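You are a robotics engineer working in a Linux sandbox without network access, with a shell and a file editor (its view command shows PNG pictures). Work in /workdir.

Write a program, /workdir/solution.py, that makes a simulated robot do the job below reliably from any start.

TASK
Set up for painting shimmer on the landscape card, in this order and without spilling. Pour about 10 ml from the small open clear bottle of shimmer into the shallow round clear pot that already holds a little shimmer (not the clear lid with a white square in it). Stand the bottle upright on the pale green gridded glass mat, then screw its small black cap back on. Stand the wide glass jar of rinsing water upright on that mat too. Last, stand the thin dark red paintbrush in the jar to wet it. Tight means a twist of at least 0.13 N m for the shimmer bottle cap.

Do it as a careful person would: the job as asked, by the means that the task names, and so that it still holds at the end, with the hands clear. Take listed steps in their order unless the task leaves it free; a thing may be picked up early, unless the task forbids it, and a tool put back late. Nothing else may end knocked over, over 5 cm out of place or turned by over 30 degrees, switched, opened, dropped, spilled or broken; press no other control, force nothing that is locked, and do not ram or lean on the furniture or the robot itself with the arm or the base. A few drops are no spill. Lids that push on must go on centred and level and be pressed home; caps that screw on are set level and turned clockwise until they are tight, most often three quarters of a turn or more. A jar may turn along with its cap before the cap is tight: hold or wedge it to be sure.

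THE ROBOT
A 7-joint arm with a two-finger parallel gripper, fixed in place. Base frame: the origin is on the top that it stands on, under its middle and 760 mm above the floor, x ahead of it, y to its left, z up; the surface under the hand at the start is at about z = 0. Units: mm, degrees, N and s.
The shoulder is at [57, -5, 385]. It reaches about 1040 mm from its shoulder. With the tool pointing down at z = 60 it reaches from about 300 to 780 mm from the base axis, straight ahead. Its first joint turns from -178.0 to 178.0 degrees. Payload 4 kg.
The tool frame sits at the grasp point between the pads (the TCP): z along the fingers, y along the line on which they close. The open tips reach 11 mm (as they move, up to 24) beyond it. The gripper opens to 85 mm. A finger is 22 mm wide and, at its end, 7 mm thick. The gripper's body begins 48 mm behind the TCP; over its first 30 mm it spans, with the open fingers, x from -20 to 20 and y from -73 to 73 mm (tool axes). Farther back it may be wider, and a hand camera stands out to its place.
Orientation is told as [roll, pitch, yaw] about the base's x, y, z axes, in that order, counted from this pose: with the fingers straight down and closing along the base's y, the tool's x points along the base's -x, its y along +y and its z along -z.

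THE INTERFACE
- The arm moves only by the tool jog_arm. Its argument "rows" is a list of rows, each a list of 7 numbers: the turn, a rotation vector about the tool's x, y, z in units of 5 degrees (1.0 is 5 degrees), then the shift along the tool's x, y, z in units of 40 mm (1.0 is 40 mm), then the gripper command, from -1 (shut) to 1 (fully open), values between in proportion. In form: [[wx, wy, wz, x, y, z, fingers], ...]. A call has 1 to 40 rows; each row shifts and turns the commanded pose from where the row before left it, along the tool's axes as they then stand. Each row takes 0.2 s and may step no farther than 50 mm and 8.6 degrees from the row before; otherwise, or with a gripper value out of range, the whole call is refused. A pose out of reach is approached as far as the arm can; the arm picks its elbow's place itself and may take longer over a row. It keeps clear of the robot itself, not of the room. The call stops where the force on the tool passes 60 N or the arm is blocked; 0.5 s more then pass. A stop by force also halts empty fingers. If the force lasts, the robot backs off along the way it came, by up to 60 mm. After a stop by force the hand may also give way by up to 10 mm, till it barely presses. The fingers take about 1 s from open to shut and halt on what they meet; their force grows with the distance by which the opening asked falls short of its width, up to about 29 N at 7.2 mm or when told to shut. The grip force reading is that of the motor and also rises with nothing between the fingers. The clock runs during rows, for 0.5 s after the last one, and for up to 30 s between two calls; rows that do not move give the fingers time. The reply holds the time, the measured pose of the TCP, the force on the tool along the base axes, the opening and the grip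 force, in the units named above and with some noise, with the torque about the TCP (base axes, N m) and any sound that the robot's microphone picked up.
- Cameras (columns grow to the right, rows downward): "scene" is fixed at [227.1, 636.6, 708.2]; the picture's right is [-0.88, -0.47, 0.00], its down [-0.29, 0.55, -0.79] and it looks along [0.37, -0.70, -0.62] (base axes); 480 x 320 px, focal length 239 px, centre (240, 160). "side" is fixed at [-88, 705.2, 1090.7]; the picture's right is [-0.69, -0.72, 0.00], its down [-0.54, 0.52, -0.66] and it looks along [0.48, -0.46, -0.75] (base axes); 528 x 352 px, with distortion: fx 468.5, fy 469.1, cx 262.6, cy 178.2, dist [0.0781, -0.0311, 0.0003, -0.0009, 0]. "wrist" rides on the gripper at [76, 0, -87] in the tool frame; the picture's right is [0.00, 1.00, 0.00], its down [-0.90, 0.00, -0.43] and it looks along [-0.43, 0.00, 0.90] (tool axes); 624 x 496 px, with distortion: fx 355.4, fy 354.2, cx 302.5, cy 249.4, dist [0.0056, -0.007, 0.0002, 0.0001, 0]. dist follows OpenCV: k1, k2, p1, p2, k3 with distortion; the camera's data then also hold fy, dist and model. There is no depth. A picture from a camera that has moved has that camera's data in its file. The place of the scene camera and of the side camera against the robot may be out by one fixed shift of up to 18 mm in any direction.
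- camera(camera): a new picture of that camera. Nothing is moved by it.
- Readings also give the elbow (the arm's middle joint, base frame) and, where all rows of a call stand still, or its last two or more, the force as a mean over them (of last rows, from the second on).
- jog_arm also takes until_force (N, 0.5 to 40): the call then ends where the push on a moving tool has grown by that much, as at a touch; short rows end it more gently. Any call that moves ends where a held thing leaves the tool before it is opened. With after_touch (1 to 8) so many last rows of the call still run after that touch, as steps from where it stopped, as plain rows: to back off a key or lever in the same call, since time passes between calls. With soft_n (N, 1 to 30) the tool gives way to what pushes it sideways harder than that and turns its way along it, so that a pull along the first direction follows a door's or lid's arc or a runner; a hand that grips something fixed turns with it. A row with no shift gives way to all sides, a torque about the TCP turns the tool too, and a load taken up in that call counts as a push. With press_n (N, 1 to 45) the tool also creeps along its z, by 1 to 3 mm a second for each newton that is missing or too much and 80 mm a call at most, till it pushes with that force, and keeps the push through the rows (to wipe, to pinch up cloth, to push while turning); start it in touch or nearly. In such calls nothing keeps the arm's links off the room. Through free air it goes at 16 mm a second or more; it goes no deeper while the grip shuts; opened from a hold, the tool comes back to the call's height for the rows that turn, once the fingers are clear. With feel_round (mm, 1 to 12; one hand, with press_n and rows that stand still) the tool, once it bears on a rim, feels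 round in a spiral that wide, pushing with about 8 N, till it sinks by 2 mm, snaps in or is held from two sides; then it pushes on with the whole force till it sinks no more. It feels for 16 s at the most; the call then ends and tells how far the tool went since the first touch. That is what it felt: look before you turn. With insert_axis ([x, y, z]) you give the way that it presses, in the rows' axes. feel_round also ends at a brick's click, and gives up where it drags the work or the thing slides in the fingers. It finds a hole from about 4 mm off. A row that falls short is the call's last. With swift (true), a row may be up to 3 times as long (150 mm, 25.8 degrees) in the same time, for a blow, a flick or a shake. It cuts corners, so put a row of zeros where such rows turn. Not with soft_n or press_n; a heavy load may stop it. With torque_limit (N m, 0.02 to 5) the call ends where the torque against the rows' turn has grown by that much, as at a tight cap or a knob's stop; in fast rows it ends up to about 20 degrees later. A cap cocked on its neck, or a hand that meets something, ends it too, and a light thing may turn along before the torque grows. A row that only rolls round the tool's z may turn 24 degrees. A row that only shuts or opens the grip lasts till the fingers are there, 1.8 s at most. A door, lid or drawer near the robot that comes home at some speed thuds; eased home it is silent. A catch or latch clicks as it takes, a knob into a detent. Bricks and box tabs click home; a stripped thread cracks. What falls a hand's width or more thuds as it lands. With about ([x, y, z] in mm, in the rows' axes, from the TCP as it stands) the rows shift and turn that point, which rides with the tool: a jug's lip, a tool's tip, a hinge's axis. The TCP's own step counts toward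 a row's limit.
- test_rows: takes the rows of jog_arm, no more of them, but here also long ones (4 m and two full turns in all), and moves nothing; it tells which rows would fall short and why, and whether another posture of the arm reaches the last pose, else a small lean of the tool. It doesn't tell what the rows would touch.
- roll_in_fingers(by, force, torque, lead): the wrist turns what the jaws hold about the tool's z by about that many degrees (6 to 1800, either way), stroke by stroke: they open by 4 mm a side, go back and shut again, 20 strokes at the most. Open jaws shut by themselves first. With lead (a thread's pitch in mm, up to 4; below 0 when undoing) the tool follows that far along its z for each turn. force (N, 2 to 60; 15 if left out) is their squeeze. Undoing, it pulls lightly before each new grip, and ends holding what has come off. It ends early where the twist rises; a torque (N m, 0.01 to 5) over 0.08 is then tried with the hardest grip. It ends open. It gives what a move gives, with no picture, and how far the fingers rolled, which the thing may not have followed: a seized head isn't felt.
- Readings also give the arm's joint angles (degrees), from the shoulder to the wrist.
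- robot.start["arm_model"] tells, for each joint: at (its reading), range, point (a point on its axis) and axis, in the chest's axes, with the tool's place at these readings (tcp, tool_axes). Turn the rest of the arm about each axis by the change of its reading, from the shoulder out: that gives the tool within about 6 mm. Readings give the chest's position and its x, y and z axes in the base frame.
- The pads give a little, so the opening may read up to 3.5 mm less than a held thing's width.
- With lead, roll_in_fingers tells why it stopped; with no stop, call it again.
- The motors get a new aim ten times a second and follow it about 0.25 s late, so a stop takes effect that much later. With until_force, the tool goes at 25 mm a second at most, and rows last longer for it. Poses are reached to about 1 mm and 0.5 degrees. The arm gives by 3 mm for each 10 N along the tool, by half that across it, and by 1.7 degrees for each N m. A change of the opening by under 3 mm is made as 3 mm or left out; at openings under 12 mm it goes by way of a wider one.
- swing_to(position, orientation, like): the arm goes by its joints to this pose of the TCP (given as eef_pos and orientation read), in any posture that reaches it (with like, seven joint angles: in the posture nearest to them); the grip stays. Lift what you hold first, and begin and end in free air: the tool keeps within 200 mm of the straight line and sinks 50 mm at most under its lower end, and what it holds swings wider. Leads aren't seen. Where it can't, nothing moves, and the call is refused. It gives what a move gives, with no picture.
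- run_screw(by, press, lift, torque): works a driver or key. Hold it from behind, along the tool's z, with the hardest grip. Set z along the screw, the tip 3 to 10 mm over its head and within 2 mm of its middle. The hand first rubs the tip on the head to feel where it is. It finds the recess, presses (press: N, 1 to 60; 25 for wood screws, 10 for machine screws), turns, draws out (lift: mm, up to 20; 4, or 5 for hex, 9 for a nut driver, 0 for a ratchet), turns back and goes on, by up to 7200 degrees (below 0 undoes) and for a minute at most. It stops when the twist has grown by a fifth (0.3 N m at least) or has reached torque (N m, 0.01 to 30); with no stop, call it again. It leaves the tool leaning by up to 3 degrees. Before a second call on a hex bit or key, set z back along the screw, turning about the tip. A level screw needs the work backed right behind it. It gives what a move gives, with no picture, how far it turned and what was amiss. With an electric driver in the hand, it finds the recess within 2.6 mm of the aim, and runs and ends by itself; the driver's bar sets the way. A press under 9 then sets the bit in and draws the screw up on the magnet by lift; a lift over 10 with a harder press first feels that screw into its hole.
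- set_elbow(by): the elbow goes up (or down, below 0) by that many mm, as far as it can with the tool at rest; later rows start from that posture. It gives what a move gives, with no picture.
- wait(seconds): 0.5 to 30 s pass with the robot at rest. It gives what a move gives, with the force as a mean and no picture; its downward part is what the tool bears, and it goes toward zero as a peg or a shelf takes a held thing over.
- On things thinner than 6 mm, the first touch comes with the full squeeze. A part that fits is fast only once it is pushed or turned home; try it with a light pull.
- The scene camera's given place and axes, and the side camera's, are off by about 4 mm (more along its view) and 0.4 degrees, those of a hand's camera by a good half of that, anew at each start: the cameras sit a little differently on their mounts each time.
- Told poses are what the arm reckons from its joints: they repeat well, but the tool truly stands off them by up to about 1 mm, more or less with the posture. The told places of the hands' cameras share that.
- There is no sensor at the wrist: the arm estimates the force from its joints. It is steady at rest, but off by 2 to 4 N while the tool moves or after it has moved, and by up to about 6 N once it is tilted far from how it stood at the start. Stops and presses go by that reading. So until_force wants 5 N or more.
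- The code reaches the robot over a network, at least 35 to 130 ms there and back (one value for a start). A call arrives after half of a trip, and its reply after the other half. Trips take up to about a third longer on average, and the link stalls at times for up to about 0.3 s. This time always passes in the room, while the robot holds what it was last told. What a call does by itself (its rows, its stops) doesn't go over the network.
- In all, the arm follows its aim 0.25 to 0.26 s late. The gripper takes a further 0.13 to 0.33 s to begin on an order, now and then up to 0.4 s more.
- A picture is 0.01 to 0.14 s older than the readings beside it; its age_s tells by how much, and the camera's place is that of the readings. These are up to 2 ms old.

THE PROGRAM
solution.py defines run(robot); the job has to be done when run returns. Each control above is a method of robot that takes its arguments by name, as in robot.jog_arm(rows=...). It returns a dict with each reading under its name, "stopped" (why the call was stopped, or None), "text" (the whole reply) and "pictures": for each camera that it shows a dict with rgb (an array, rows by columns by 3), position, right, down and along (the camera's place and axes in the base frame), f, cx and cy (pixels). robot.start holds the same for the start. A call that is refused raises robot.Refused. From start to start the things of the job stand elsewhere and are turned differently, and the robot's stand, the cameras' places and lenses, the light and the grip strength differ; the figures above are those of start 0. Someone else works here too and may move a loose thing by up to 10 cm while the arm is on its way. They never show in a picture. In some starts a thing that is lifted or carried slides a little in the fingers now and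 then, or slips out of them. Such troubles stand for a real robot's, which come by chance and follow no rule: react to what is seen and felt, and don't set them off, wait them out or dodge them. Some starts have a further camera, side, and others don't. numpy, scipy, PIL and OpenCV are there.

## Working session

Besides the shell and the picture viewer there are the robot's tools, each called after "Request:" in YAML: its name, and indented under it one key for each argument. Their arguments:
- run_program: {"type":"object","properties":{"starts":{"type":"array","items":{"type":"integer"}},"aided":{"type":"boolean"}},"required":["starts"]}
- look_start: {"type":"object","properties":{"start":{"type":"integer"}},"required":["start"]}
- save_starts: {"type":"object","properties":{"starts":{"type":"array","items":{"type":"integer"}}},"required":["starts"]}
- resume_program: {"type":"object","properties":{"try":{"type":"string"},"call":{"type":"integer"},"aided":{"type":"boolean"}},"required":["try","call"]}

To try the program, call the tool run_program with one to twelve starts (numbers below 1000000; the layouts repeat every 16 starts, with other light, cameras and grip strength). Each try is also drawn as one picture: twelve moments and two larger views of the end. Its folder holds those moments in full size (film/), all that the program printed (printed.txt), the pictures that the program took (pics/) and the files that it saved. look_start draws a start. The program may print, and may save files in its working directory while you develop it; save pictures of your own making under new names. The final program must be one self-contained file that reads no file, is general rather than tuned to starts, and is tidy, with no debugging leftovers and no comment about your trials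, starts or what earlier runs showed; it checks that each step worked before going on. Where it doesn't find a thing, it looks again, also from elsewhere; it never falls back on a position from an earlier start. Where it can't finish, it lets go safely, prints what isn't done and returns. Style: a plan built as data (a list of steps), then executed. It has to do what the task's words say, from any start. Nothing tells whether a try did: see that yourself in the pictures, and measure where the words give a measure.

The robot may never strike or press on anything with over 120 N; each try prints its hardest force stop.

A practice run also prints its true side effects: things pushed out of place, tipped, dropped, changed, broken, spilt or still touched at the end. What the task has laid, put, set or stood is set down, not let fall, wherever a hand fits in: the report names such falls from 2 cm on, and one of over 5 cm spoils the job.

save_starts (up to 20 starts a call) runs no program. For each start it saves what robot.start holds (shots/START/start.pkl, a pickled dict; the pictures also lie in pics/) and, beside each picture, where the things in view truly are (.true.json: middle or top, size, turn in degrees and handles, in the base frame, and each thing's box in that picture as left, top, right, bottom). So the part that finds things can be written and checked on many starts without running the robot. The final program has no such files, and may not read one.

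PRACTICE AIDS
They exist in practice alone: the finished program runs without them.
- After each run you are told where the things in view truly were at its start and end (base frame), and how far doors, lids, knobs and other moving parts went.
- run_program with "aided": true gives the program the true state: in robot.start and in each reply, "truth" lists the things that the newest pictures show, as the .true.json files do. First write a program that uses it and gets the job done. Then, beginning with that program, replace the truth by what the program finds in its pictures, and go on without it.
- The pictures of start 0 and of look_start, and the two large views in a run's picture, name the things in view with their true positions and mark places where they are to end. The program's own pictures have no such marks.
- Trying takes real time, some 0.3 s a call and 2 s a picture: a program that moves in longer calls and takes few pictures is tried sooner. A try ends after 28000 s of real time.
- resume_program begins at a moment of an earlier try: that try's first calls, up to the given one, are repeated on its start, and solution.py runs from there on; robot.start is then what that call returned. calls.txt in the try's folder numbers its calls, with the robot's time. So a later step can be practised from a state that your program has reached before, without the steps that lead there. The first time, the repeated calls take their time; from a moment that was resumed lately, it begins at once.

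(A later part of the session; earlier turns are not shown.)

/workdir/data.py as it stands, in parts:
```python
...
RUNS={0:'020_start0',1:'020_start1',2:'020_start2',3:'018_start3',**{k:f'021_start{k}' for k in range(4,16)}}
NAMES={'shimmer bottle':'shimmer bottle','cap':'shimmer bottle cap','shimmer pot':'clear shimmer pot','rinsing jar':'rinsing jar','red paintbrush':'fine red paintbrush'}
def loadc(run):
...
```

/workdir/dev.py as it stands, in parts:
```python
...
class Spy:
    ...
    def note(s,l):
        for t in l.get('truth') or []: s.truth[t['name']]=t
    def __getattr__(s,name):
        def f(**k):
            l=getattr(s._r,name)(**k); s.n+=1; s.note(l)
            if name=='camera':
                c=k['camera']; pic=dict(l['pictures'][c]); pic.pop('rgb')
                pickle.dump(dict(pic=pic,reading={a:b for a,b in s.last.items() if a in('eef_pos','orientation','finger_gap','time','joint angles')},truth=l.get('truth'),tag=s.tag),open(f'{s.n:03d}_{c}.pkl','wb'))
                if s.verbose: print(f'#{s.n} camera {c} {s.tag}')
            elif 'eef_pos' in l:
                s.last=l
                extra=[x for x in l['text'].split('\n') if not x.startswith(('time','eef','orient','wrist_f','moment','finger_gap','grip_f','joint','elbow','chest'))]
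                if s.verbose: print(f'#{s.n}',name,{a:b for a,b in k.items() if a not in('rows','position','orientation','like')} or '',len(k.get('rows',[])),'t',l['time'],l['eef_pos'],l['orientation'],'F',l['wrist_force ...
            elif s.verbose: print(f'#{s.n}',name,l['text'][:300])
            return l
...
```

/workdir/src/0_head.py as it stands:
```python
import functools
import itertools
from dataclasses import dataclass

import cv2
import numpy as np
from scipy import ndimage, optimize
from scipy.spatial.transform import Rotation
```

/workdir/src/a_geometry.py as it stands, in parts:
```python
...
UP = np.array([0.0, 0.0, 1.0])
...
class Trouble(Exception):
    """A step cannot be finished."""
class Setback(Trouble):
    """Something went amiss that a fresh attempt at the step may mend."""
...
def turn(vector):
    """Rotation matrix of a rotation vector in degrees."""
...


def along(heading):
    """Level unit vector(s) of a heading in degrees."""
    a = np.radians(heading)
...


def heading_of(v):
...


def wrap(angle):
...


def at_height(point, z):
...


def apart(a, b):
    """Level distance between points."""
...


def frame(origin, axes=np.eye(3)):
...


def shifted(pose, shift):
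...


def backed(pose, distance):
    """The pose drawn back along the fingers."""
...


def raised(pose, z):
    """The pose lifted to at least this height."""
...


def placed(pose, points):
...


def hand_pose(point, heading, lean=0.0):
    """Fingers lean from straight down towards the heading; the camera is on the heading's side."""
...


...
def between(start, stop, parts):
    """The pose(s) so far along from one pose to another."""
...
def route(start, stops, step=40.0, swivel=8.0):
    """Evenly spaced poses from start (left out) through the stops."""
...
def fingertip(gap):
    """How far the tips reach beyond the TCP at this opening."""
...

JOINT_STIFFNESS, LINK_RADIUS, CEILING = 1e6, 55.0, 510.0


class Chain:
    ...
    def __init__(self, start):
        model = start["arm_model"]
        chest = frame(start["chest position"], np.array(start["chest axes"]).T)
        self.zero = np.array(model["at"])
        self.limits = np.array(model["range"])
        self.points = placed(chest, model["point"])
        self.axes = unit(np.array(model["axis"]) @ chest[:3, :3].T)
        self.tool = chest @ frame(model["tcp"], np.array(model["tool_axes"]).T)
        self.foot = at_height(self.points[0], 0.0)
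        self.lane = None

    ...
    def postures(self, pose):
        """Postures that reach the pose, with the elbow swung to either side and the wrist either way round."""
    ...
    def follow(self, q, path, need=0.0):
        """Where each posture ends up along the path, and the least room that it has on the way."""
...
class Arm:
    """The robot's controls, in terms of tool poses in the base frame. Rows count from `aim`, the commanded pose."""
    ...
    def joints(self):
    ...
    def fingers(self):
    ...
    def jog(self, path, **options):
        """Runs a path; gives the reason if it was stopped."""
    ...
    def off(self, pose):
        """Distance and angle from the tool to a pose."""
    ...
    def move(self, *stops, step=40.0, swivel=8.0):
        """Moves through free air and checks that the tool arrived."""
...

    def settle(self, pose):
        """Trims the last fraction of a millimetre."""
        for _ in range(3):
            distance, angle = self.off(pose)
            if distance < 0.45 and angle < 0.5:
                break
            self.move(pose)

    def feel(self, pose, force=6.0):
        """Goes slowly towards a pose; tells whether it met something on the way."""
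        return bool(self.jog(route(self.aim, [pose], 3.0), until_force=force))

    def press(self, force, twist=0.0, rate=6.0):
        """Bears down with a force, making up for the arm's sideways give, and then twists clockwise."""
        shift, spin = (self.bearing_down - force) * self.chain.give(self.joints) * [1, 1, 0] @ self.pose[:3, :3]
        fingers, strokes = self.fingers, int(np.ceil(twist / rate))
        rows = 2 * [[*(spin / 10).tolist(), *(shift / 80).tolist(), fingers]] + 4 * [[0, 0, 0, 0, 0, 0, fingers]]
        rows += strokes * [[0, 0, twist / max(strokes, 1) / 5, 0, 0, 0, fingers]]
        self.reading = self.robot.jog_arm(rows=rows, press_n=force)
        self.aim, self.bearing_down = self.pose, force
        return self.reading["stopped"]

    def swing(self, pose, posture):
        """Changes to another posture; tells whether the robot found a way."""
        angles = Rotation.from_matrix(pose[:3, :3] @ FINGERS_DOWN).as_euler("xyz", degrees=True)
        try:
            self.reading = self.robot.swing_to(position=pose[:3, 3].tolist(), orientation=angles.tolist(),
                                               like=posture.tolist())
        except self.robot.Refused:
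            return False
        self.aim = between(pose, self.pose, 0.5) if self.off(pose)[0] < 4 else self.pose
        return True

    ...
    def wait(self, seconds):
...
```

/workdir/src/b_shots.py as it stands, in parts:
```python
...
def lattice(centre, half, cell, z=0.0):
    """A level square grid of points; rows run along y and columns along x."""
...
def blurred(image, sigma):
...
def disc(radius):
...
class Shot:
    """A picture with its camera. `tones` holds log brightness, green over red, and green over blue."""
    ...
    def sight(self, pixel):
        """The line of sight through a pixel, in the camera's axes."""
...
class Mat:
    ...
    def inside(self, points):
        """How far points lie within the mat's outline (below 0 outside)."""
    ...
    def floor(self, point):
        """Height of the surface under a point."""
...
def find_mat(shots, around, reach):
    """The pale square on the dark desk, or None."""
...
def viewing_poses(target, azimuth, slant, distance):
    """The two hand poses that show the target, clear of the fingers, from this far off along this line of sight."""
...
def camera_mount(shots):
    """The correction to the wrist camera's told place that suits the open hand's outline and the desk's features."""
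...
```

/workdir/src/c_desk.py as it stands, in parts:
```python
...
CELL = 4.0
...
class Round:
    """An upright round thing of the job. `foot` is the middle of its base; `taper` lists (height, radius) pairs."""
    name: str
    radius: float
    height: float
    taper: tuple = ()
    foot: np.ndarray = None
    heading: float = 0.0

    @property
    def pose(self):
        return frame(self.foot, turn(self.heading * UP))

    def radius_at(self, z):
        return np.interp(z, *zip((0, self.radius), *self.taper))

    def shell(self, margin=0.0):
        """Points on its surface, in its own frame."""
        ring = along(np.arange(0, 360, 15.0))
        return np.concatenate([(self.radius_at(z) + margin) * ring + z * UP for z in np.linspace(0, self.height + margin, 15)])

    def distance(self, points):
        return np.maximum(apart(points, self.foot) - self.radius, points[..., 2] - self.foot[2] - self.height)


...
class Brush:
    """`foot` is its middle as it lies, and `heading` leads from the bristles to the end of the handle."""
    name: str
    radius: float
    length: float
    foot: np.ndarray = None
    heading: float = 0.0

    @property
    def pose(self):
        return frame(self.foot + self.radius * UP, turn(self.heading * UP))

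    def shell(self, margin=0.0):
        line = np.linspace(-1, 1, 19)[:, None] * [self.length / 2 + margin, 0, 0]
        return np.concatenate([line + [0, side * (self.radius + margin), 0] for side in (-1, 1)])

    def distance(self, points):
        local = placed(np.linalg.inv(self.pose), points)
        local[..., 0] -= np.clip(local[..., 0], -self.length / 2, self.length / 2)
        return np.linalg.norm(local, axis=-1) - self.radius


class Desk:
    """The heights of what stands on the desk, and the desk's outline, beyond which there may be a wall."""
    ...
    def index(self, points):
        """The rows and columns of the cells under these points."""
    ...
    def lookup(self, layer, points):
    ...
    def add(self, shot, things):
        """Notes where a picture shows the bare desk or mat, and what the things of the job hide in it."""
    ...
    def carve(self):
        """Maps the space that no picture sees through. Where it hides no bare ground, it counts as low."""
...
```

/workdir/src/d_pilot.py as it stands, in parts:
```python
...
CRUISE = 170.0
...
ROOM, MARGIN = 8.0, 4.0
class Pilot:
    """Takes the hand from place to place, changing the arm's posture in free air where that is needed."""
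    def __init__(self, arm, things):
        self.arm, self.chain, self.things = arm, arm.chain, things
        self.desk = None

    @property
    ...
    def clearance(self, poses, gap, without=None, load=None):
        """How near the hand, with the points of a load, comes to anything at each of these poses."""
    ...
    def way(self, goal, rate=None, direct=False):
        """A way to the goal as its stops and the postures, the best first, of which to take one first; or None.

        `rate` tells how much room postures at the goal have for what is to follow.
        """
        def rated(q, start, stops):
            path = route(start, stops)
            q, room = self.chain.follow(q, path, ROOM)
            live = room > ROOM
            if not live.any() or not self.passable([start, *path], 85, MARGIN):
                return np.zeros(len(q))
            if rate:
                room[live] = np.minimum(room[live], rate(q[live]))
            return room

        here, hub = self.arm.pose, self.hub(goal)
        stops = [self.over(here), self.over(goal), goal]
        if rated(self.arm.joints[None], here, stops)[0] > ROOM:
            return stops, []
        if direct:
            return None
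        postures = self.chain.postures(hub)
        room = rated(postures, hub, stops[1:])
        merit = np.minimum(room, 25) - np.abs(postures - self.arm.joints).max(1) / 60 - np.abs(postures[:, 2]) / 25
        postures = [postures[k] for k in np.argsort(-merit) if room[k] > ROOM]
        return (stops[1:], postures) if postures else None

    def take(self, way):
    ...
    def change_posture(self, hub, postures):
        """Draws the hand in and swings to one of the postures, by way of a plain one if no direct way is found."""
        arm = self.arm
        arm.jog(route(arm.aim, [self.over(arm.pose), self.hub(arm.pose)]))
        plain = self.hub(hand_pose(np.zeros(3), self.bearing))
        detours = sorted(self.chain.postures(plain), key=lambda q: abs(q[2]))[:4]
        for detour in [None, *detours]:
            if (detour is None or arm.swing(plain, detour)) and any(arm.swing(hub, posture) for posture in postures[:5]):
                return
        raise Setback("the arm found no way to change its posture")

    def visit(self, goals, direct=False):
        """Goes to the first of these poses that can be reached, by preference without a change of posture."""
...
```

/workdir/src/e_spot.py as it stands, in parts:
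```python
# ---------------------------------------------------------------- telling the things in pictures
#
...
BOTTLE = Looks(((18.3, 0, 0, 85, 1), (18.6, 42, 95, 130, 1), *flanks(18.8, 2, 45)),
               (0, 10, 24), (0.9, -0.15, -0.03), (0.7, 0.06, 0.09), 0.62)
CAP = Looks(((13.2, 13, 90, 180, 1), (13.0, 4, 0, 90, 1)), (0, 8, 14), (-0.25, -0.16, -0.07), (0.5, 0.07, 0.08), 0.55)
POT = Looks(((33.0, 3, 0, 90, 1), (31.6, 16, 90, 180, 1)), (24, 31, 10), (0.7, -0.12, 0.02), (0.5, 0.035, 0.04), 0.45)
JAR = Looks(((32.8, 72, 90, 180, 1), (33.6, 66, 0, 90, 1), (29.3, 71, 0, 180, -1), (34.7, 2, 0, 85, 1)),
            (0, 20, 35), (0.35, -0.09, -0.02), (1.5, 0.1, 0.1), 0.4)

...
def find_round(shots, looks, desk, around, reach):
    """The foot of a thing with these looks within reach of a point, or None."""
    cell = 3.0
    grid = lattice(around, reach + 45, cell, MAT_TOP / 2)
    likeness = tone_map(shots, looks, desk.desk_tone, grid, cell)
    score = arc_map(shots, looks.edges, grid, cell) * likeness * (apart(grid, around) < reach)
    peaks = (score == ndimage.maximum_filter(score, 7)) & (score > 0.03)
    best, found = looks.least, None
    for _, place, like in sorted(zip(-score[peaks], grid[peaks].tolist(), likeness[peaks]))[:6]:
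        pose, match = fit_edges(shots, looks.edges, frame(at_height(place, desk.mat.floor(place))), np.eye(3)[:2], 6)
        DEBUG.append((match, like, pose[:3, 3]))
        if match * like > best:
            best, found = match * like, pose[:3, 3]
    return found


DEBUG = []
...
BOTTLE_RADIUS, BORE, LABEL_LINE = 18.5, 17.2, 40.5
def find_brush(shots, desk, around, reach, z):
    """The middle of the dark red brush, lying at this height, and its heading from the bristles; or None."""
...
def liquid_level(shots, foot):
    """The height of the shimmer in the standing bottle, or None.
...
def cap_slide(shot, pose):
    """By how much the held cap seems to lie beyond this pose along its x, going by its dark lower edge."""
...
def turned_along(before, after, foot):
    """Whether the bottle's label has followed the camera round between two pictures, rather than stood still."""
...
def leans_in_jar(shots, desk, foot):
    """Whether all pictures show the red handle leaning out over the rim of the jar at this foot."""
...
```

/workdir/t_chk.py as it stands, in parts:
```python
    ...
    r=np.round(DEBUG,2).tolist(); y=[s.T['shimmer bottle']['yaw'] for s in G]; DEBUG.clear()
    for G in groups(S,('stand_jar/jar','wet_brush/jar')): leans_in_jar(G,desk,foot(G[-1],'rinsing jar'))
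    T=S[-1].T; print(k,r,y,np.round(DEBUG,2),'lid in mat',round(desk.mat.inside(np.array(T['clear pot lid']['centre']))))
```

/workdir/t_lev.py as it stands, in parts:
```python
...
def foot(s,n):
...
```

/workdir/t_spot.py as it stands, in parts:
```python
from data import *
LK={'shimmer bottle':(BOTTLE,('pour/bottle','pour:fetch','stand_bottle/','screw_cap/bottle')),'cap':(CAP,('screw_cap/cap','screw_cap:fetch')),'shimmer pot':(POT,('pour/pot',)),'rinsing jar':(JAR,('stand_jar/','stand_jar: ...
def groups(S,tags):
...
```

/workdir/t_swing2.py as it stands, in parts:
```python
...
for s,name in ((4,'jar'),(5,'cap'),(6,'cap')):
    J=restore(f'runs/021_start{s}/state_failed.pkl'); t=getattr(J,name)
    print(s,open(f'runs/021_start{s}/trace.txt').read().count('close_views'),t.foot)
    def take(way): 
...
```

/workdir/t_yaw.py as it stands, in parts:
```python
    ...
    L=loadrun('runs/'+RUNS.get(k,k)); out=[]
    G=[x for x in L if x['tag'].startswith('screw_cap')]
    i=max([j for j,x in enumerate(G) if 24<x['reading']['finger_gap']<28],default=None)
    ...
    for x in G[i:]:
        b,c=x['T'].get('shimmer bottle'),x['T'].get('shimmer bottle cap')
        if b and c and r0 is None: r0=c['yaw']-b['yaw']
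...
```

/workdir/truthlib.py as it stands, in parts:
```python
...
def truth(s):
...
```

```bash
cd /workdir; mkdir -p old; cp -r src old/src_v1; cp aided.py old/aided_v1.py
python - <<'E'
import re
def sub(f,a,b,c=1):
    s=open(f).read(); assert a in s,(f,a); open(f,'w').write(s.replace(a,b,c))
g='src/a_geometry.py'
s=open(g).read(); i=s.index('    def settle'); j=s.index('    def feel'); open(g,'w').write(s[:i]+s[j:])
sub(g,'JOINT_STIFFNESS, LINK_RADIUS, CEILING = 1e6, 55.0, 510.0','JOINT_STIFFNESS, LINK_RADIUS, CEILING = 1e6, 55.0, 510.0\nMAST_BEARING = 112.0')
sub(g,'''        self.limits = np.array(model["range"])
''','''        self.limits = np.array(model["range"])
        self.limits[0, 1] = MAST_BEARING
''')
sub(g,'''        self.aim = between(pose, self.pose, 0.5) if self.off(pose)[0] < 4 else self.pose
        return True''','''        arrived = not self.reading["stopped"] and self.off(pose)[0] < 4
        self.aim = between(pose, self.pose, 0.5) if arrived else self.pose
        return arrived''')
sub(g,'''    def press(self, force, twist=0.0, rate=6.0):''','''    def press(self, force, twist=0.0, rate=6.0):''')
sub(g,'''        self.aim, self.bearing_down = self.pose, force
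        return self.reading["stopped"]
''','''        self.aim, self.bearing_down = self.pose, force

    def ease(self):
        """Takes the weight off after a press."""
        self.press(1)
        self.bearing_down = 0.0

    def wind_up(self):
        """Turns the hand anticlockwise as far as the wrist allows."""
        spare = self.chain.limits[6, 1] - 8 - self.joints[6]
        self.move(*(self.aim @ frame(np.zeros(3), turn(-spare * part * UP)) for part in (1 / 3, 2 / 3, 1)))
''')
p='src/d_pilot.py'
sub(p,'''        self.desk = None
''','''        self.desk, self.refused = None, []
''')
sub(p,'''        postures = [postures[k] for k in np.argsort(-merit) if room[k] > ROOM]
''','''        postures = [postures[k] for k in np.argsort(-merit)
                    if room[k] > ROOM and all(np.abs(postures[k] - other).max() > 20 for other in self.refused)]
''')
sub(p,'''        for detour in [None, *detours]:
            if (detour is None or arm.swing(plain, detour)) and any(arm.swing(hub, posture) for posture in postures[:5]):
                return
''','''        for detour in [None, *detours]:
            if (detour is None or arm.swing(plain, detour)) and any(arm.swing(hub, posture) for posture in postures[:8]):
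                return
        self.refused += postures[:8]
''')
sub(p,'key=lambda q: abs(q[2]))[:4]','key=lambda q: abs(q[2]))[:2]')
c='src/c_desk.py'
sub(c,'''    """An upright round thing of the job. `foot` is the middle of its base; `taper` lists (height, radius) pairs."""
    name: str
    radius: float
    height: float
    taper: tuple = ()
    foot: np.ndarray = None
    heading: float = 0.0
''','''    """An upright round thing. `foot` is the middle of its base; `taper` lists (height, radius) pairs.

    `shots` holds close pictures of it for as long as it has not been touched since.
    """
    name: str
    radius: float
    height: float
    looks: "Looks" = None
    taper: tuple = ()
    foot: np.ndarray = None
    heading: float = 0.0
    shots: list = None
''')
sub(c,'''    length: float
    foot: np.ndarray = None
    heading: float = 0.0
''','''    length: float
    foot: np.ndarray = None
    heading: float = 0.0
    shots: list = None
''')
e='src/e_spot.py'
sub(e,'best, found = looks.least, None','best, found = looks.least * (0.7 if reach < 10 else 1.0), None')
sub(e,'(0.35, -0.09, -0.02), (1.5, 0.1, 0.1), 0.4)','(0.35, -0.09, -0.02), (1.5, 0.1, 0.1), 0.38)')
E
cat > src/f_job.py <<'E'
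# ---------------------------------------------------------------- handling

STANDOFF = 85.0
LIFTS = (20.0, 36.0, 55.0, 90.0, 130.0)
STRAY = 130.0


def side_grips(thing, base, height, leans):
    """Leaning grips round an upright thing, from the robot's side first. A grip is a heading and a pose in the thing's frame."""
    outward = heading_of(thing.foot - base)
    choices = sorted(itertools.product(range(-120, 121, 10), enumerate(leans)), key=lambda c: abs(c[0]) + 25 * c[1][0])
    return [(outward + swing, hand_pose(height * UP, 0.0, lean)) for swing, (_, lean) in choices]


def cap_grips(cap, base):
    """Grips from above; the last ones lean inwards, for a cap close to the robot."""
    outward, point = heading_of(cap.foot - base), (fingertip(2 * cap.radius) + 2.5) * UP
    return ([(outward + swing, hand_pose(point, 0.0)) for swing in (0, 180, 60, -60, 120, -120)]
            + [(outward + swing, hand_pose(point + 0.12 * abs(lean) * UP, 0.0, lean))
               for swing, lean in ((180, 8), (0, -8), (180, 15), (0, -15))])


def brush_grips(brush, base):
    """Grips from above on the handle; the last ones lean inwards, for a brush close to the robot."""
    sideways = along(heading_of(brush.foot - base) + 90 - brush.heading)
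    return [(brush.heading, frame([reach - brush.length / 2, 0, 0], turn(lean * sideways))
             @ hand_pose((fingertip(20) - brush.radius + 3) * UP, 0.0))
            for lean in (0, 5, 9) for reach in (118, 130, 108)]


class Bench:
    """The robot at the desk: it looks for things, takes them up and sets them down.

    A goal is a list of poses that a held thing is to go through. `grasp` is the held thing's pose in the tool frame.
    """

    def __init__(self, robot):
        self.robot, self.arm = robot, Arm(robot)
        self.bottle = Round("shimmer bottle", BOTTLE_RADIUS, 74.0, BOTTLE, ((51.5, BOTTLE_RADIUS), (61.5, 9.2)))
        self.cap = Round("cap", 13.0, 14.0, CAP)
        self.pot = Round("shimmer pot", 33.0, 19.0, POT)
        self.jar = Round("rinsing jar", 35.0, 74.0, JAR)
        self.brush = Brush("red paintbrush", 2.5, 178.0)
        self.pilot = Pilot(self.arm, [self.bottle, self.cap, self.pot, self.jar, self.brush])
        self.mount, self.desk = np.eye(4), None
        self.held, self.grasp, self.opening = None, None, 85.0

    # Looking

    def shoot(self):
        shot = Shot(self.robot.camera(camera="wrist")["pictures"]["wrist"], self.arm.pose, self.arm.gap)
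        shot.camera = shot.told @ self.mount
        return shot

    def views(self, sights):
        """Pictures along those of the lines of sight (target, azimuth, slant, distance) that the hand can take."""
        return [self.shoot() for sight in sights if self.pilot.visit(viewing_poses(*sight))]

    def sweep(self, mat, offset=0.0):
        """Pictures of the mat and of the desk all round it."""
        bearing = self.pilot.bearing + offset
        over = [(mat.centre, bearing + swing, slant, distance) for swing, slant, distance in ((-110, 20, 400), (0, 15, 300), (110, 20, 400))]
        around = [(mat.centre + 380 * along(azimuth), azimuth, 28, 480) for azimuth in bearing + np.arange(135, -181, -45)]
        return self.views(over + [sight for sight in around if apart(sight[0], self.arm.chain.foot) > 200])

    def survey(self):
        """Finds the mat and the things of the job, and maps what else stands on the desk."""
        base = self.arm.chain.foot
        shots = [Shot(picture, *((self.arm.pose, self.arm.gap) if name == "wrist" else ()))
                 for name, picture in self.robot.start["pictures"].items() if name != "wrist" or self.arm.reading is self.robot.start]
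        mat = find_mat(shots, base, 900) or find_mat(
            self.views([(base + 520 * along(bearing), bearing, 15, 520) for bearing in (0, 35, 70, -35)]), base, 900)
        if mat:
            self.arm.chain.lane = at_height(mat.centre - base, 0.0)
            shots = self.sweep(mat)
            self.mount = camera_mount(shots)
            for shot in shots:
                shot.camera = shot.told @ self.mount
            mat = find_mat(shots, mat.centre, 400)
        if not mat:
            raise Setback("the mat is not in sight")
        self.desk = Desk(shots, mat, base)
        for thing in self.pilot.things:
            self.spot(thing, shots, mat.centre, 600)
        self.chart(shots)
        self.pilot.desk = self.desk

    def chart(self, shots):
        for shot in shots:
            self.desk.add(shot, [thing for thing in self.pilot.things if thing.foot is not None])
        self.desk.carve()

    def spot(self, thing, shots, around, reach):
        """Tells whether pictures show a thing within reach of a point, and notes where."""
        if isinstance(thing, Round):
            found = find_round(shots, thing.looks, self.desk, around, reach)
            if found is not None:
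                thing.foot = found
        else:
            found = find_brush(shots, self.desk, around, reach, self.desk.mat.floor(around) + thing.radius)
            if found is not None:
                thing.foot, thing.heading = at_height(found[0], self.desk.mat.floor(found[0])), found[1]
        return found is not None

    def close_views(self, thing, distances=(250, 330)):
        """Two slanting pictures of a tall thing, or a steep one of a low thing, from where the arm gets to easily."""
        target, tall = thing.foot + thing.radius * UP, isinstance(thing, Round) and thing.height > 50
        inward = heading_of(thing.foot - self.desk.mat.centre) if self.desk.mat.inside(thing.foot) < -20 else self.pilot.bearing
        shots, taken = [], []
        for direct, distance in ((True, distances[0]), *((False, distance) for distance in distances)):
            for swing in (-50, 50, -25, 25, 0, -90, 90):
                if len(shots) <= tall and all(abs(swing - other) > 40 for other in taken):
                    if self.pilot.visit(viewing_poses(target, inward + swing, 38 if tall else 18, distance), direct):
                        shots.append(self.shoot())
                        taken.append(swing)
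        return shots

    def searches(self, thing):
        """Ever wider searches, each as its pictures and the circle that they cover."""
        if thing.foot is not None:
            last, bearing = thing.foot, heading_of(thing.foot - self.desk.base)
            for swings, distance in (((-70, 70), 330), ((-130, 0, 130), 400)):
                yield self.views([(last, bearing + swing, 22, distance) for swing in swings]), last, 2 * STRAY
        for offset in (22, -11):
            yield self.sweep(self.desk.mat, offset), self.desk.mat.centre, 600

    def find(self, thing):
        """Looks closely at a thing, unless that has just been done; searches for it if it is not where it was."""
        searches = self.searches(thing)
        for _ in range(8):
            if thing.shots is None and thing.foot is not None:
                last, shots = thing.foot, self.close_views(thing)
                if self.spot(thing, shots, last, 30):
                    thing.shots = shots
                    if self.desk.mat.inside(thing.foot) < 0:
                        self.chart(shots)
                elif self.spot(thing, shots, last, STRAY):
                    continue
            if thing.shots is not None:
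                return
            if not any(self.spot(thing, *search) for search in searches):
                break
        raise Trouble(f"the {thing.name} is not in sight")

    # Taking hold

    def errands(self, thing, start, grasp, goals, lifts=LIFTS):
        """Ways to carry a thing to each goal that is clear, the lowest first.

        A way is two lists of tool poses: from the lift to above the goal, and those of the goal.
        """
        load, gap, first = placed(grasp, thing.shell()), 2 * thing.radius, shifted(start, LIFTS[0] * UP)

        def passable(*stops):
            return self.pilot.passable([first, *route(stops[0], stops, 20)], gap, 2.5 * MARGIN, thing, load)

        def via(corner, above, short):
            """From a corner on to `short` of the goal, and only there up to its height."""
            near = shifted(above, short * along(heading_of(corner[:3, 3] - above[:3, 3])))
            return [corner, shifted(near, (corner[2, 3] - near[2, 3]) * UP), near, above]

        goals = ([pose @ np.linalg.inv(grasp) for pose in goal] for goal in goals)
        goals = [goal for goal in goals if self.pilot.clearance(route(goal[0], goal), gap, thing).min() >= MARGIN][:12]
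        for lift in lifts if goals else ():
            lifted = shifted(start, lift * UP)
            corners = [lifted] + [shifted(lifted, far * along(h)) for far in (80, 160) for h in range(0, 360, 30)]
            corners = [corner for corner in corners if passable(first, lifted, corner)]
            for goal in goals:
                above = raised(goal[0], lifted[2, 3])
                corners.sort(key=lambda c: 1.05 * apart(c[:3, 3], start[:3, 3]) + apart(c[:3, 3], above[:3, 3]))
                ways = (via(corner, above, short) for corner in corners for short in (0, 70, 140))
                way = passable(above) and next((way for way in ways if passable(way[1]) and passable(*way)), None)
                if way:
                    yield [lifted, *way], goal

    def plan_grip(self, thing, grips, opening, goals):
        """The first grip that serves one of the goals, by preference with room round it and a low carry; and the way to it."""
        chain = self.arm.chain
        for need, lifts in ((3 * MARGIN, LIFTS[:1]), (MARGIN, LIFTS[:1]), (MARGIN, LIFTS[1:]), (0.0, LIFTS)):
            for thing.heading, grip in grips:
                hand = thing.pose @ grip
                approach = route(backed(hand, STANDOFF), [hand], 12)
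                if self.pilot.clearance(approach, opening, thing).min() < need or not len(chain.postures(hand)):
                    continue
                paths = [np.concatenate([approach[3::3], route(hand, way + goal)])
                         for way, goal in itertools.islice(self.errands(thing, hand, np.linalg.inv(grip), goals(), lifts), 12)]
                way = paths and self.pilot.way(backed(hand, STANDOFF),
                                               lambda q: np.max([chain.follow(q, path, ROOM)[1] for path in paths], 0))
                if way:
                    return grip, way
        raise Trouble(f"there is no safe grip on the {thing.name}")

    def reach_for(self, thing, grips, opening, goals):
        """Brings the open fingers round a thing, with a last look on the way."""
        self.find(thing)
        grip, way = self.plan_grip(thing, grips(thing, self.desk.base), opening, goals)
        self.pilot.take(way)
        thing.shots, heading = None, thing.heading
        if not self.spot(thing, [self.shoot()], thing.foot, 8) or abs(wrap(thing.heading - heading)) > 10:
            raise Setback(f"the {thing.name} is no longer in its place")
        self.opening, hand = opening, thing.pose @ grip
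        self.arm.grip(opening)
        self.arm.move(backed(hand, 25))
        if self.arm.jog(route(self.arm.aim, [hand], 5), until_force=10):
            raise Setback(f"the fingers met something at the {thing.name}")

    def shut_on(self, thing):
        self.arm.grip(0)
        self.held, self.grasp = thing, np.linalg.inv(self.arm.pose) @ thing.pose
        self.grasp[1, 3] = 0.0
        self.check_hold()

    @property
    def holding(self):
        return self.held is not None and -3.5 < self.arm.gap - 2 * self.held.radius < 2 and self.arm.reading["grip_force"] > 4

    def check_hold(self):
        if not self.holding:
            raise Setback(f"the {self.held.name} is not in the fingers")

    # Carrying and setting down

    def tool_for(self, pose):
        """The tool pose that puts the held thing at this pose."""
        return pose @ np.linalg.inv(self.grasp)

    def carry(self, goals):
        """Carries the held thing to above the start of a goal that the arm can work through; gives that goal."""
        start, best = self.arm.pose, (-5.0, None, None)
        for count, (way, goal) in enumerate(self.errands(self.held, start, self.grasp, goals)):
            room = self.arm.chain.follow(self.arm.joints[None], route(start, way + goal), -5)[1][0]
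            best = max(best, (room, way, goal), key=lambda option: option[0])
            if best[0] > 1.5 * ROOM - count:
                break
        _, way, goal = best
        if way is None:
            raise Setback(f"there is no safe way for the {self.held.name}")
        self.arm.move(way[0], step=6)
        self.check_hold()
        self.arm.move(*way[1:], step=12, swivel=4)
        self.check_hold()
        return [pose @ self.grasp for pose in goal]

    def bring(self, goals, target):
        """Carries the held thing to the start of a goal, and makes sure from there that its target has stayed put."""
        for _ in range(3):
            goal, last = self.carry(goals()), target.foot
            self.arm.move(self.tool_for(goal[0]), step=8)
            shots = [self.shoot()]
            if self.spot(target, shots, last, 6):
                target.foot = (target.foot + last) / 2
                return goal
            target.shots = None
            if not self.spot(target, shots, last, STRAY):
                break
        raise Setback(f"the {target.name} is no longer in its place")

    def places(self, thing, near):
        """Free spots on the mat for a round thing, the best first."""
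        desk = self.desk
        cells = desk.grid[desk.inside > thing.radius + 10] + MAT_TOP * UP
        busy = ndimage.binary_closing(ndimage.binary_opening(desk.covered & (desk.inside > 0), disc(2)), disc(4))
        others = [other for other in self.pilot.things if other is not thing and other.foot is not None]
        slack = np.min([desk.lookup(CELL * ndimage.distance_transform_edt(~busy), cells),
                        *(other.distance(cells) - 6 for other in others)], 0) - thing.radius
        merit = np.minimum(slack, 30) + np.minimum(desk.mat.inside(cells) - thing.radius, 25) - apart(cells, near) / 25
        merit -= np.maximum(np.abs(apart(cells, desk.base) - 500) - 100, 0) / 4
        for other in others:
            if other is not self.pot:
                merit -= np.maximum(thing.radius + 105 - apart(cells, other.foot), 0)
        merit[slack < 4] = -np.inf
        for _ in range(5):
            if np.isfinite(merit.max()):
                best = cells[merit.argmax()]
                merit[apart(cells, best) < 50] = -np.inf
                yield best

    def stands(self, thing, near):
        """Goals that stand a thing on the mat, turning it as little as will do."""
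        for place in self.places(thing, near):
            for swing in (0, 40, -40, 90, -90):
                pose = frame(place, turn((thing.heading + swing) * UP))
                yield [shifted(pose, 15 * UP), pose]

    def set_down(self, goals):
        """Carries the held thing to a goal, lowers it until it touches, and lets go."""
        thing, pose = self.held, self.carry(goals)[-1]
        if not self.arm.feel(self.tool_for(shifted(pose, -14 * UP))):
            raise Setback(f"the {thing.name} did not meet the surface")
        self.check_hold()
        self.let_go()

    def let_go(self):
        """Opens the fingers and draws them back, noting where to look for what they held."""
        if self.held is not None:
            place = (self.arm.pose @ self.grasp)[:3, 3]
            self.held.foot, self.held = at_height(place, self.desk.mat.floor(place)), None
        self.arm.grip(self.opening)
        self.arm.move(backed(self.arm.pose, STANDOFF), step=15)
        self.arm.grip(85)
        self.opening = 85.0

    def recover(self):
        """Gets the hand empty and clear after a setback, putting back what it still holds."""
        self.arm.wait(1)
        self.arm.aim = self.arm.pose
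        if self.holding:
            try:
                return self.set_down([[shifted(self.held.pose, 15 * UP), self.held.pose]])
            except Setback:
                if self.holding:
                    self.arm.feel(shifted(self.arm.pose, -self.arm.pose[2, 3] * UP))
        if self.arm.pose[2, 3] < CRUISE - 20 or self.arm.opening < 85:
            self.let_go()
E
cat > src/g_steps.py <<'E'


# ---------------------------------------------------------------- the job

DOSE, SHORTFALL, SETTLING = 10.0, 1.8, 20.0
LEVEL_PER_ML = 1000 / (np.pi * BORE ** 2)
CAP_SEAT, THREAD_SINK, CAP_GRIP = 66.0, 3.0, 25.5


def tilt_for(level):
    """The tilt at which the bottle keeps back shimmer up to this level."""
    return float(np.interp(level, [8.0, 16.0, 22.5, 33.3, 52.0], [98.0, 90.2, 86.0, 80.0, 68.5]))


def pouring_pose(bottle, pot, heading, tilt):
    """The bottle tilted towards a heading, just clear of the pot: upright it is beside it, and then its lip comes over it."""
    pose = frame(pot.foot - np.interp(tilt, [0, 55], [66, 6]) * along(heading), turn(heading * UP) @ turn([0, tilt, 0]))
    pose = pose @ frame([-bottle.radius_at(bottle.height), 0, -bottle.height])
    shell = placed(pose, bottle.shell())
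    under = pot.foot[2] + np.interp(apart(shell, pot.foot) - pot.radius, [8, 20], [pot.height, 4])
    return shifted(pose, (np.max(under - shell[:, 2]) + 11) * UP)


def brush_pose(brush, jar, heading, lean, tip):
    """The brush with its bristles at `tip` (ahead, up) from the jar's foot, leaning towards the heading."""
    pose = frame(jar.foot + tip[0] * along(heading) + tip[1] * UP, turn(heading * UP) @ turn([0, lean - 90, 0]))
    return pose @ frame([brush.length / 2, 0, 0])


class Job(Bench):
    """The steps of the task, and the checks that tell whether each is done."""

    def __init__(self, robot):
        super().__init__(robot)
        self.level = self.level_wanted = self.level_aimed = None
        self.cap_seated = self.cap_tight = self.brush_dipped = False

    def surveyed(self):
        return self.pilot.desk is not None

    def on_mat(self, thing):
        self.find(thing)
        return self.desk.mat.inside(thing.foot) > thing.radius

    # The shimmer

    def dose_poured(self):
        """Reads the level in the bottle, and tells whether it has gone down by the dose since it was first read."""
        self.find(self.bottle)
        self.level = liquid_level(self.bottle.shots, self.bottle.foot)
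        if self.level is None:
            self.level = liquid_level(self.close_views(self.bottle, (200, 290)), self.bottle.foot)
        if self.level is None:
            raise Trouble("the level of the shimmer cannot be seen")
        if self.level_wanted is None:
            self.level_wanted = self.level - DOSE * LEVEL_PER_ML
        self.note("level", self.level, "poured", DOSE - (self.level - self.level_wanted) / LEVEL_PER_ML)
        return self.level - self.level_wanted < SHORTFALL * LEVEL_PER_ML

    def pours(self):
        outward, last = heading_of(self.pot.foot - self.desk.base), tilt_for(self.level_wanted) + 3
        for heading in sorted(outward + np.arange(-150, 151, 30), key=lambda h: abs(wrap(h - self.bottle.heading))):
            yield [pouring_pose(self.bottle, self.pot, heading, tilt) for tilt in (0, 30, 55, 70, last)]

    def take_bottle(self, goals):
        self.reach_for(self.bottle, functools.partial(side_grips, height=32, leans=(55, 45, 63)), 65, goals)
        self.shut_on(self.bottle)

    def pour(self):
        """Tilts the bottle to where it keeps back just what is to stay in it, lets it run, and stands it down again."""
        bottle, pot, arm = self.bottle, self.pot, self.arm
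        self.find(pot)
        self.take_bottle(self.pours)
        heading = heading_of(self.bring(self.pours, pot)[0][:3, 0])

        def tilt_to(last, swivel):
            now = np.degrees(np.arccos(min(1.0, (arm.pose @ self.grasp)[2, 2])))
            tilts = np.linspace(now, last, int(abs(last - now) / swivel) + 2)[1:]
            arm.move(*(self.tool_for(pouring_pose(bottle, pot, heading, tilt)) for tilt in tilts))
            self.check_hold()

        missed = 0.0 if self.level_aimed is None else self.level - self.level_aimed
        try:
            tilt_to(tilt_for(self.level) - 6, 3.5)
            tilt_to(tilt_for(self.level_wanted - missed / 2), 0.6)
            self.note("tilt", tilt_for(self.level_wanted - missed / 2), np.degrees(np.arccos((arm.pose @ self.grasp)[2, 2])))
            arm.wait(SETTLING)
            self.level_aimed = self.level_wanted - missed / 2
        finally:
            if self.holding:
                tilt_to(0.0, 3.5)
        self.check_hold()
        bottle.heading = heading
        self.set_down(self.stands(bottle, pot.foot))

    def bottle_on_mat(self):
        return self.on_mat(self.bottle)

    def stand_bottle(self):
        self.take_bottle(lambda: self.stands(self.bottle, self.bottle.foot))
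        self.set_down(self.stands(self.bottle, self.bottle.foot))

    # The cap

    def cap_places(self):
        for swing in (0, 60, -60, 120, -120, 180):
            over = frame(self.bottle.foot + (self.bottle.height + 16) * UP, turn((self.cap.heading + swing) * UP))
            yield [over @ frame([-28, 0, 0]), over]

    def regauge_cap(self, shot):
        """Corrects the grasp by what a picture shows of the cap in the fingers."""
        self.grasp = self.grasp @ frame([cap_slide(shot, self.arm.pose @ self.grasp), 0, 0])

    def seat_cap(self):
        """Lowers the cap over the neck. If it lands on the rim, lifts it and tries the likeliest place that is left."""
        bottle, cap, arm = self.bottle, self.cap, self.arm
        self.find(bottle)
        self.reach_for(cap, cap_grips, 50, self.cap_places)
        self.shut_on(cap)
        level = self.bring(self.cap_places, bottle)[0][:3, :3]
        rim = bottle.foot[2] + bottle.height
        spots = lattice(bottle.foot, 6, 0.25, rim + 10)
        odds = np.exp(-apart(spots, bottle.foot) ** 2 / 2) + 0.03 * np.exp(-apart(spots, bottle.foot) ** 2 / 8)
        for _ in range(24):
            hover = self.tool_for(frame(spots.reshape(-1, 3)[blurred(odds, 3).argmax()], level))
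            arm.move(raised(arm.aim, hover[2, 3]), hover, step=6)
            arm.feel(shifted(hover, -28 * UP))
            self.check_hold()
            shot, landed = self.shoot(), arm.pose @ self.grasp
            self.note("cap landed", (landed[:3, 3] - bottle.foot).round(1), round(cap_slide(shot, landed), 1))
            if abs(landed[2, 3] - bottle.foot[2] - CAP_SEAT) < 2.5 and abs(cap_slide(shot, landed)) < 1.8:
                self.regauge_cap(shot)
                cap.foot, self.held, self.cap_seated = (arm.pose @ self.grasp)[:3, 3], None, True
                return arm.grip(45)
            if landed[2, 3] < rim - 17:
                break
            self.grasp = self.grasp @ frame((rim - landed[2, 3]) * UP)
            self.regauge_cap(shot)
            odds *= 1 - 0.95 * np.exp(-apart(spots, (arm.pose @ self.grasp)[:3, 3]) ** 2 / 1.3)
        bottle.shots = None
        arm.move(shifted(arm.aim, 28 * UP), step=6)
        raise Setback("the cap did not go over the neck")

    def screw_cap(self):
        """Runs the cap down its thread, while bearing on the bottle so that it stays still, and then tightens it."""
        bottle, cap, arm = self.bottle, self.cap, self.arm
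        bottle.shots, self.opening = None, 45.0
        for strokes in (2, 1):
            arm.grip(45)
            arm.move(hand_pose(at_height(cap.foot, bottle.foot[2] + CAP_SEAT + CAP_GRIP), heading_of(arm.aim[:3, 0])), step=15)
            arm.wind_up()
            shot, heading = self.shoot(), heading_of(arm.aim[:3, 0])
            self.note("cap off", cap_slide(shot, frame(cap.foot, turn(heading * UP))))
            cap.foot = cap.foot + np.clip(cap_slide(shot, frame(cap.foot, turn(heading * UP))), -3, 3) * along(heading)
            arm.move(hand_pose(at_height(cap.foot, arm.aim[2, 3]), heading))
            arm.grip(0)
            if not -3.5 < arm.gap - 2 * cap.radius < 1:
                raise Setback("the cap does not sit level on the bottle")
            for _ in range(strokes):
                arm.press(12, 150)
            arm.ease()
            cap.foot = at_height(arm.pose[:3, 3], bottle.foot[2] + CAP_SEAT - THREAD_SINK)
        arm.grip(45)
        arm.move(shifted(arm.aim, 22 * UP), step=10)
        arm.wind_up()
        tight = self.tighten_cap()
        self.opening = arm.opening
        self.let_go()
        if not tight:
            raise Setback("the cap is not tight yet")
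        bottle.foot, cap.foot = at_height(cap.foot, bottle.foot[2]), None
        bottle.height, self.cap_tight = CAP_SEAT - THREAD_SINK + cap.height, True

    def tighten_cap(self):
        """Twists the cap's top under the fingertips, pressing so hard that the mat holds the bottle until it is tight.

        Tells whether it came to that: the cap is down, and the bottle turns along.
        """
        arm, tight = self.arm, False
        arm.grip(STANCE)
        touched = arm.feel(shifted(arm.aim, -18 * UP))
        self.note("cap top", arm.pose[2, 3] - self.bottle.foot[2], arm.gap)
        if touched and abs(arm.pose[2, 3] - fingertip(0) - self.cap.foot[2] - self.cap.height) < 2.2:
            arm.press(20)
            arm.press(44)
            arm.press(44, 40, 4)
            shots = [self.shoot()]
            while not tight and len(shots) < 4:
                arm.press(44, 40, 4)
                shots.append(self.shoot())
                tight = turned_along(*shots[-2:], at_height(arm.pose[:3, 3], self.bottle.foot[2]))
                self.note("tight", tight, np.round(DEBUG[-1], 2), arm.gap)
            arm.press(20)
            arm.ease()
        arm.jog(route(arm.aim, [backed(arm.aim, 10)], 5))
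        return tight

    def cap_on_neck(self):
        return self.cap_seated

    def bottle_closed(self):
        if self.cap_tight and not self.on_mat(self.bottle):
            raise Trouble("the bottle has left the mat")
        return self.cap_tight

    # The jar and the brush

    def jar_on_mat(self):
        return self.on_mat(self.jar)

    def stand_jar(self):
        jar = self.jar
        self.reach_for(jar, functools.partial(side_grips, height=53, leans=(35, 20, 48, 60)), 85, lambda: self.stands(jar, jar.foot))
        self.shut_on(jar)
        self.set_down(self.stands(jar, jar.foot))

    def dip(self, heading):
        """Level short of the jar, upright over it, down into it, and leaning on its rim."""
        return [brush_pose(self.brush, self.jar, heading, lean, tip)
                for lean, tip in ((90, (-178, 96)), (14, (-8, 104)), (14, (-8, 30)), (27, (-8, 7)))]

    def dips(self):
        outward = heading_of(self.jar.foot - self.desk.base)
        return [self.dip(outward + swing) for swing in (0, 30, -30, 60, -60, 90, -90, 120, -120)]

    def wet_brush(self):
        brush, jar, arm = self.brush, self.jar, self.arm
        self.find(jar)
        self.reach_for(brush, brush_grips, 22, self.dips)
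        arm.feel(shifted(arm.aim, -7 * UP))
        arm.move(shifted(arm.pose, 0.5 * UP))
        self.shut_on(brush)
        _, upright, lowered, leaning = map(self.tool_for, self.dip(heading_of(self.bring(self.dips, jar)[0][:3, 0])))
        arm.move(upright, step=12, swivel=5)
        self.check_hold()
        arm.move(lowered, step=10)
        arm.move(leaning, step=4, swivel=2)
        arm.grip(22)
        self.opening, self.brush_dipped = 30.0, True
        self.let_go()

    def brush_in_jar(self):
        """Looks for the handle over the jar's rim, from farther off than usual so as to keep clear of it."""
        if not self.brush_dipped:
            return False
        handle = Round("handle of the brush", 95.0, 150.0, foot=self.jar.foot)
        self.pilot.things.append(handle)
        shots = self.close_views(self.jar, (330, 400))
        self.brush_dipped = self.spot(self.jar, shots, self.jar.foot, 30) and leans_in_jar(shots, self.desk, self.jar.foot)
        if not self.brush_dipped:
            self.pilot.things.remove(handle)
        return self.brush_dipped

    def note(self, *a):
        pass


STANCE = 12.0
ATTEMPTS = 5

PLAN = [
    ("look over the desk", Job.survey, Job.surveyed),
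    ("pour about 10 ml of shimmer into the pot", Job.pour, Job.dose_poured),
    ("stand the bottle on the mat", Job.stand_bottle, Job.bottle_on_mat),
    ("set the cap on the bottle", Job.seat_cap, Job.cap_on_neck),
    ("screw the cap tight", Job.screw_cap, Job.bottle_closed),
    ("stand the jar on the mat", Job.stand_jar, Job.jar_on_mat),
    ("stand the brush in the jar", Job.wet_brush, Job.brush_in_jar),
]


def perform(job, action, done):
    """Carries out a step until its check passes, freeing the hand after each setback."""
    for attempt in range(ATTEMPTS + 1):
        try:
            if done(job):
                return
            if attempt < ATTEMPTS:
                action(job)
        except Setback as setback:
            print(f"Setback: {setback}.")
            job.recover()
    raise Trouble(f"it did not work in {ATTEMPTS} attempts")


def run(robot):
    job = Job(robot)
    for number, (name, action, done) in enumerate(PLAN):
        try:
            perform(job, action, done)
        except (Trouble, robot.Refused) as trouble:
            with contextlib.suppress(Trouble, robot.Refused):
                job.recover()
            print(f"Could not {name}: {trouble}.")
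            print("Not done:", "; ".join(step[0] for step in PLAN[number:]))
            return
        print(f"Done: {name}.")
E
sed -i '1i import contextlib' src/0_head.py
cat > aided.py <<'E'
"development harness: the real program, with logging; truth (if given) is only printed"
from dev import *
import traceback
NAMES={'shimmer bottle':'shimmer bottle','cap':'shimmer bottle cap','shimmer pot':'clear shimmer pot','rinsing jar':'rinsing jar','red paintbrush':'fine red paintbrush'}
class Aided(Job):
    tag='s'
    def shoot(self):
        self.robot.tag=self.tag+':'+sys._getframe(1).f_code.co_name.replace('<listcomp>','view'); shot=super().shoot()
        t=self.held and self.robot.now.get(NAMES[self.held.name])
        if t:
            P=self.arm.pose@self.grasp
            c=placed(P,[0,0,getattr(self.held,'height',0)/2]); print('  HELD',self.held.name,((t['centre']-c)@self.arm.pose[:3,:3]).round(1),t['tilt'],round(np.degrees(np.arccos(min(1,P[2,2])))))
        b,c=self.robot.now.get('shimmer bottle'),self.robot.now.get('shimmer bottle cap')
        if b and c and self.tag in('screw_cap',): print('  YAW',b['yaw'],(b['yaw']-c['yaw'])%360)
        return shot
    def note(self,*a): print('  NOTE',*[round(float(x),2) if isinstance(x,float) else x for x in a])
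    def find(self,thing):
        old=self.tag; self.tag=old+'/'+thing.name.split()[-1]
        try: return super().find(thing)
        finally: self.tag=old
    def spot(self,thing,shots,around,reach):
        DEBUG.clear(); ok=super().spot(thing,shots,around,reach); t=self.robot.truth.get(NAMES[thing.name])
        sc=sorted([round(float(d[0]*d[1]),2) for d in DEBUG],reverse=True)[:2] if isinstance(thing,Round) else ''
        print('  SPOT',thing.name.split()[-1],reach,'ok' if ok else 'MISS',sc,(thing.foot-t['centre'])[:2].round(1) if t and thing.foot is not None else '')
        return ok
    def plan_grip(self,thing,*a):
        t0=time.time(); r=super().plan_grip(thing,*a); print('  PLAN',thing.name,round(time.time()-t0),'s'); return r
    def recover(self):
        traceback.print_exc(file=open('trace.txt','a')); dump(self,f'state_setback{self.robot.n}.pkl'); return super().recover()
def dump(J,name):
    r=J.robot; J.robot=J.arm.robot=None
    try: pickle.dump((J.__dict__,r.truth,r.n),open(name,'wb'))
    finally: J.robot=J.arm.robot=r
def restore(path,robot=None,cls=None):
    cls=cls or Aided; d,T,n=pickle.load(open(path,'rb')); J=cls.__new__(cls); J.__dict__.update(d)
    if robot is not None:
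        robot.truth={**T,**robot.truth}; robot.n=n; robot.last=J.arm.reading
    J.robot=J.arm.robot=robot; J.T=T
    return J
class Tee:
    def __init__(s,f): s.f=f; s.keep=[]
    def write(s,x):
        s.f.write(x)
        if x.startswith('Setback'): s.keep.append(x[:110])
    def flush(s): pass
def go(robot,cls=Aided,only=None):
    r=Spy(robot); out=sys.stdout; sys.stdout=tee=Tee(open('log.txt','w',buffering=1)); log=tee.keep
    J=cls(r)
    for label,step,done in PLAN[:only]:
        J.tag={'survey':'s'}.get(step.__name__,step.__name__); t0=time.time()
        try: perform(J,step,done)
        except Exception as e:
            traceback.print_exc(file=open('trace.txt','a')); log.append(f'FAILED {label} #{r.n} {e!r}'); dump(J,'state_failed.pkl'); break
        log.append(f'{step.__name__} #{r.n} {time.time()-t0:.0f}s'); dump(J,f'state_{step.__name__}.pkl')
    print('; '.join(log)); sys.stdout=out; print('; '.join(log))
E
python - <<'E'
s=open('/workdir/dev.py').read()
s=s.replace("""        for t in l.get('truth') or []: s.truth[t['name']]=t
""","""        s.now={t['name']:t for t in l.get('truth') or []}; s.truth.update(s.now)
""").replace("""            l=getattr(s._r,name)(**k); s.n+=1; s.note(l)
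""","""            try: l=getattr(s._r,name)(**k)
            except s.Refused as e: print('  REFUSED',name,np.round(k.get('like',[])),str(e)[:200]); raise
            s.n+=1; s.note(l)
""")
open('/workdir/dev.py','w').write(s)
E
cat > t_plan.py <<'E'
from aided import *
np.set_printoptions(precision=0,suppress=True,linewidth=200)
def fix(J):
    for t,lk in zip(J.pilot.things,(BOTTLE,CAP,POT,JAR,None)): t.looks=lk
    J.pilot.refused=[]; J.arm.chain.limits[0,1]=112; J.level_wanted=24.; return J
for k in range(4,16):
  out=[]
  for st,name,grips,op,goals in (('survey','bottle',functools.partial(side_grips,height=32,leans=(55,45,63)),65,lambda:J.pours()),('stand_bottle','cap',cap_grips,50,lambda:J.cap_places()),('stand_bottle','jar',functools.partial(side_grips,height=53,leans=(35,20,48,60)),85,lambda:J.stands(J.jar,J.jar.foot)),('stand_jar','brush',brush_grips,22,lambda:J.dips())):
    f=f'runs/021_start{k}/state_{st}.pkl'
    if not os.path.exists(f): continue
    J=fix(restore(f)); t=getattr(J,name); t0=time.time()
    try:
        g,w=Job.plan_grip(J,t,grips(t,J.desk.base),op,goals); hand=t.pose@g
        way,goal=next(J.errands(t,hand,np.linalg.inv(g),goals()))
        out.append(f"{name} {time.time()-t0:.0f}s lift {way[0][2,3]-hand[2,3]:.0f} corner {apart(way[1][:3,3],hand[:3,3]):.0f} short {apart(way[3][:3,3],way[4][:3,3]):.0f} sw{len(w[1])}")
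    except Trouble as e: out.append(f'{name} {time.time()-t0:.0f}s FAIL')
  print(k,' | '.join(out))
E
time python t_plan.py
```

```text
Still running in the background as job /tmp/bash_jobs.1000/b31ab5d3cf9b (pid 5226).
```

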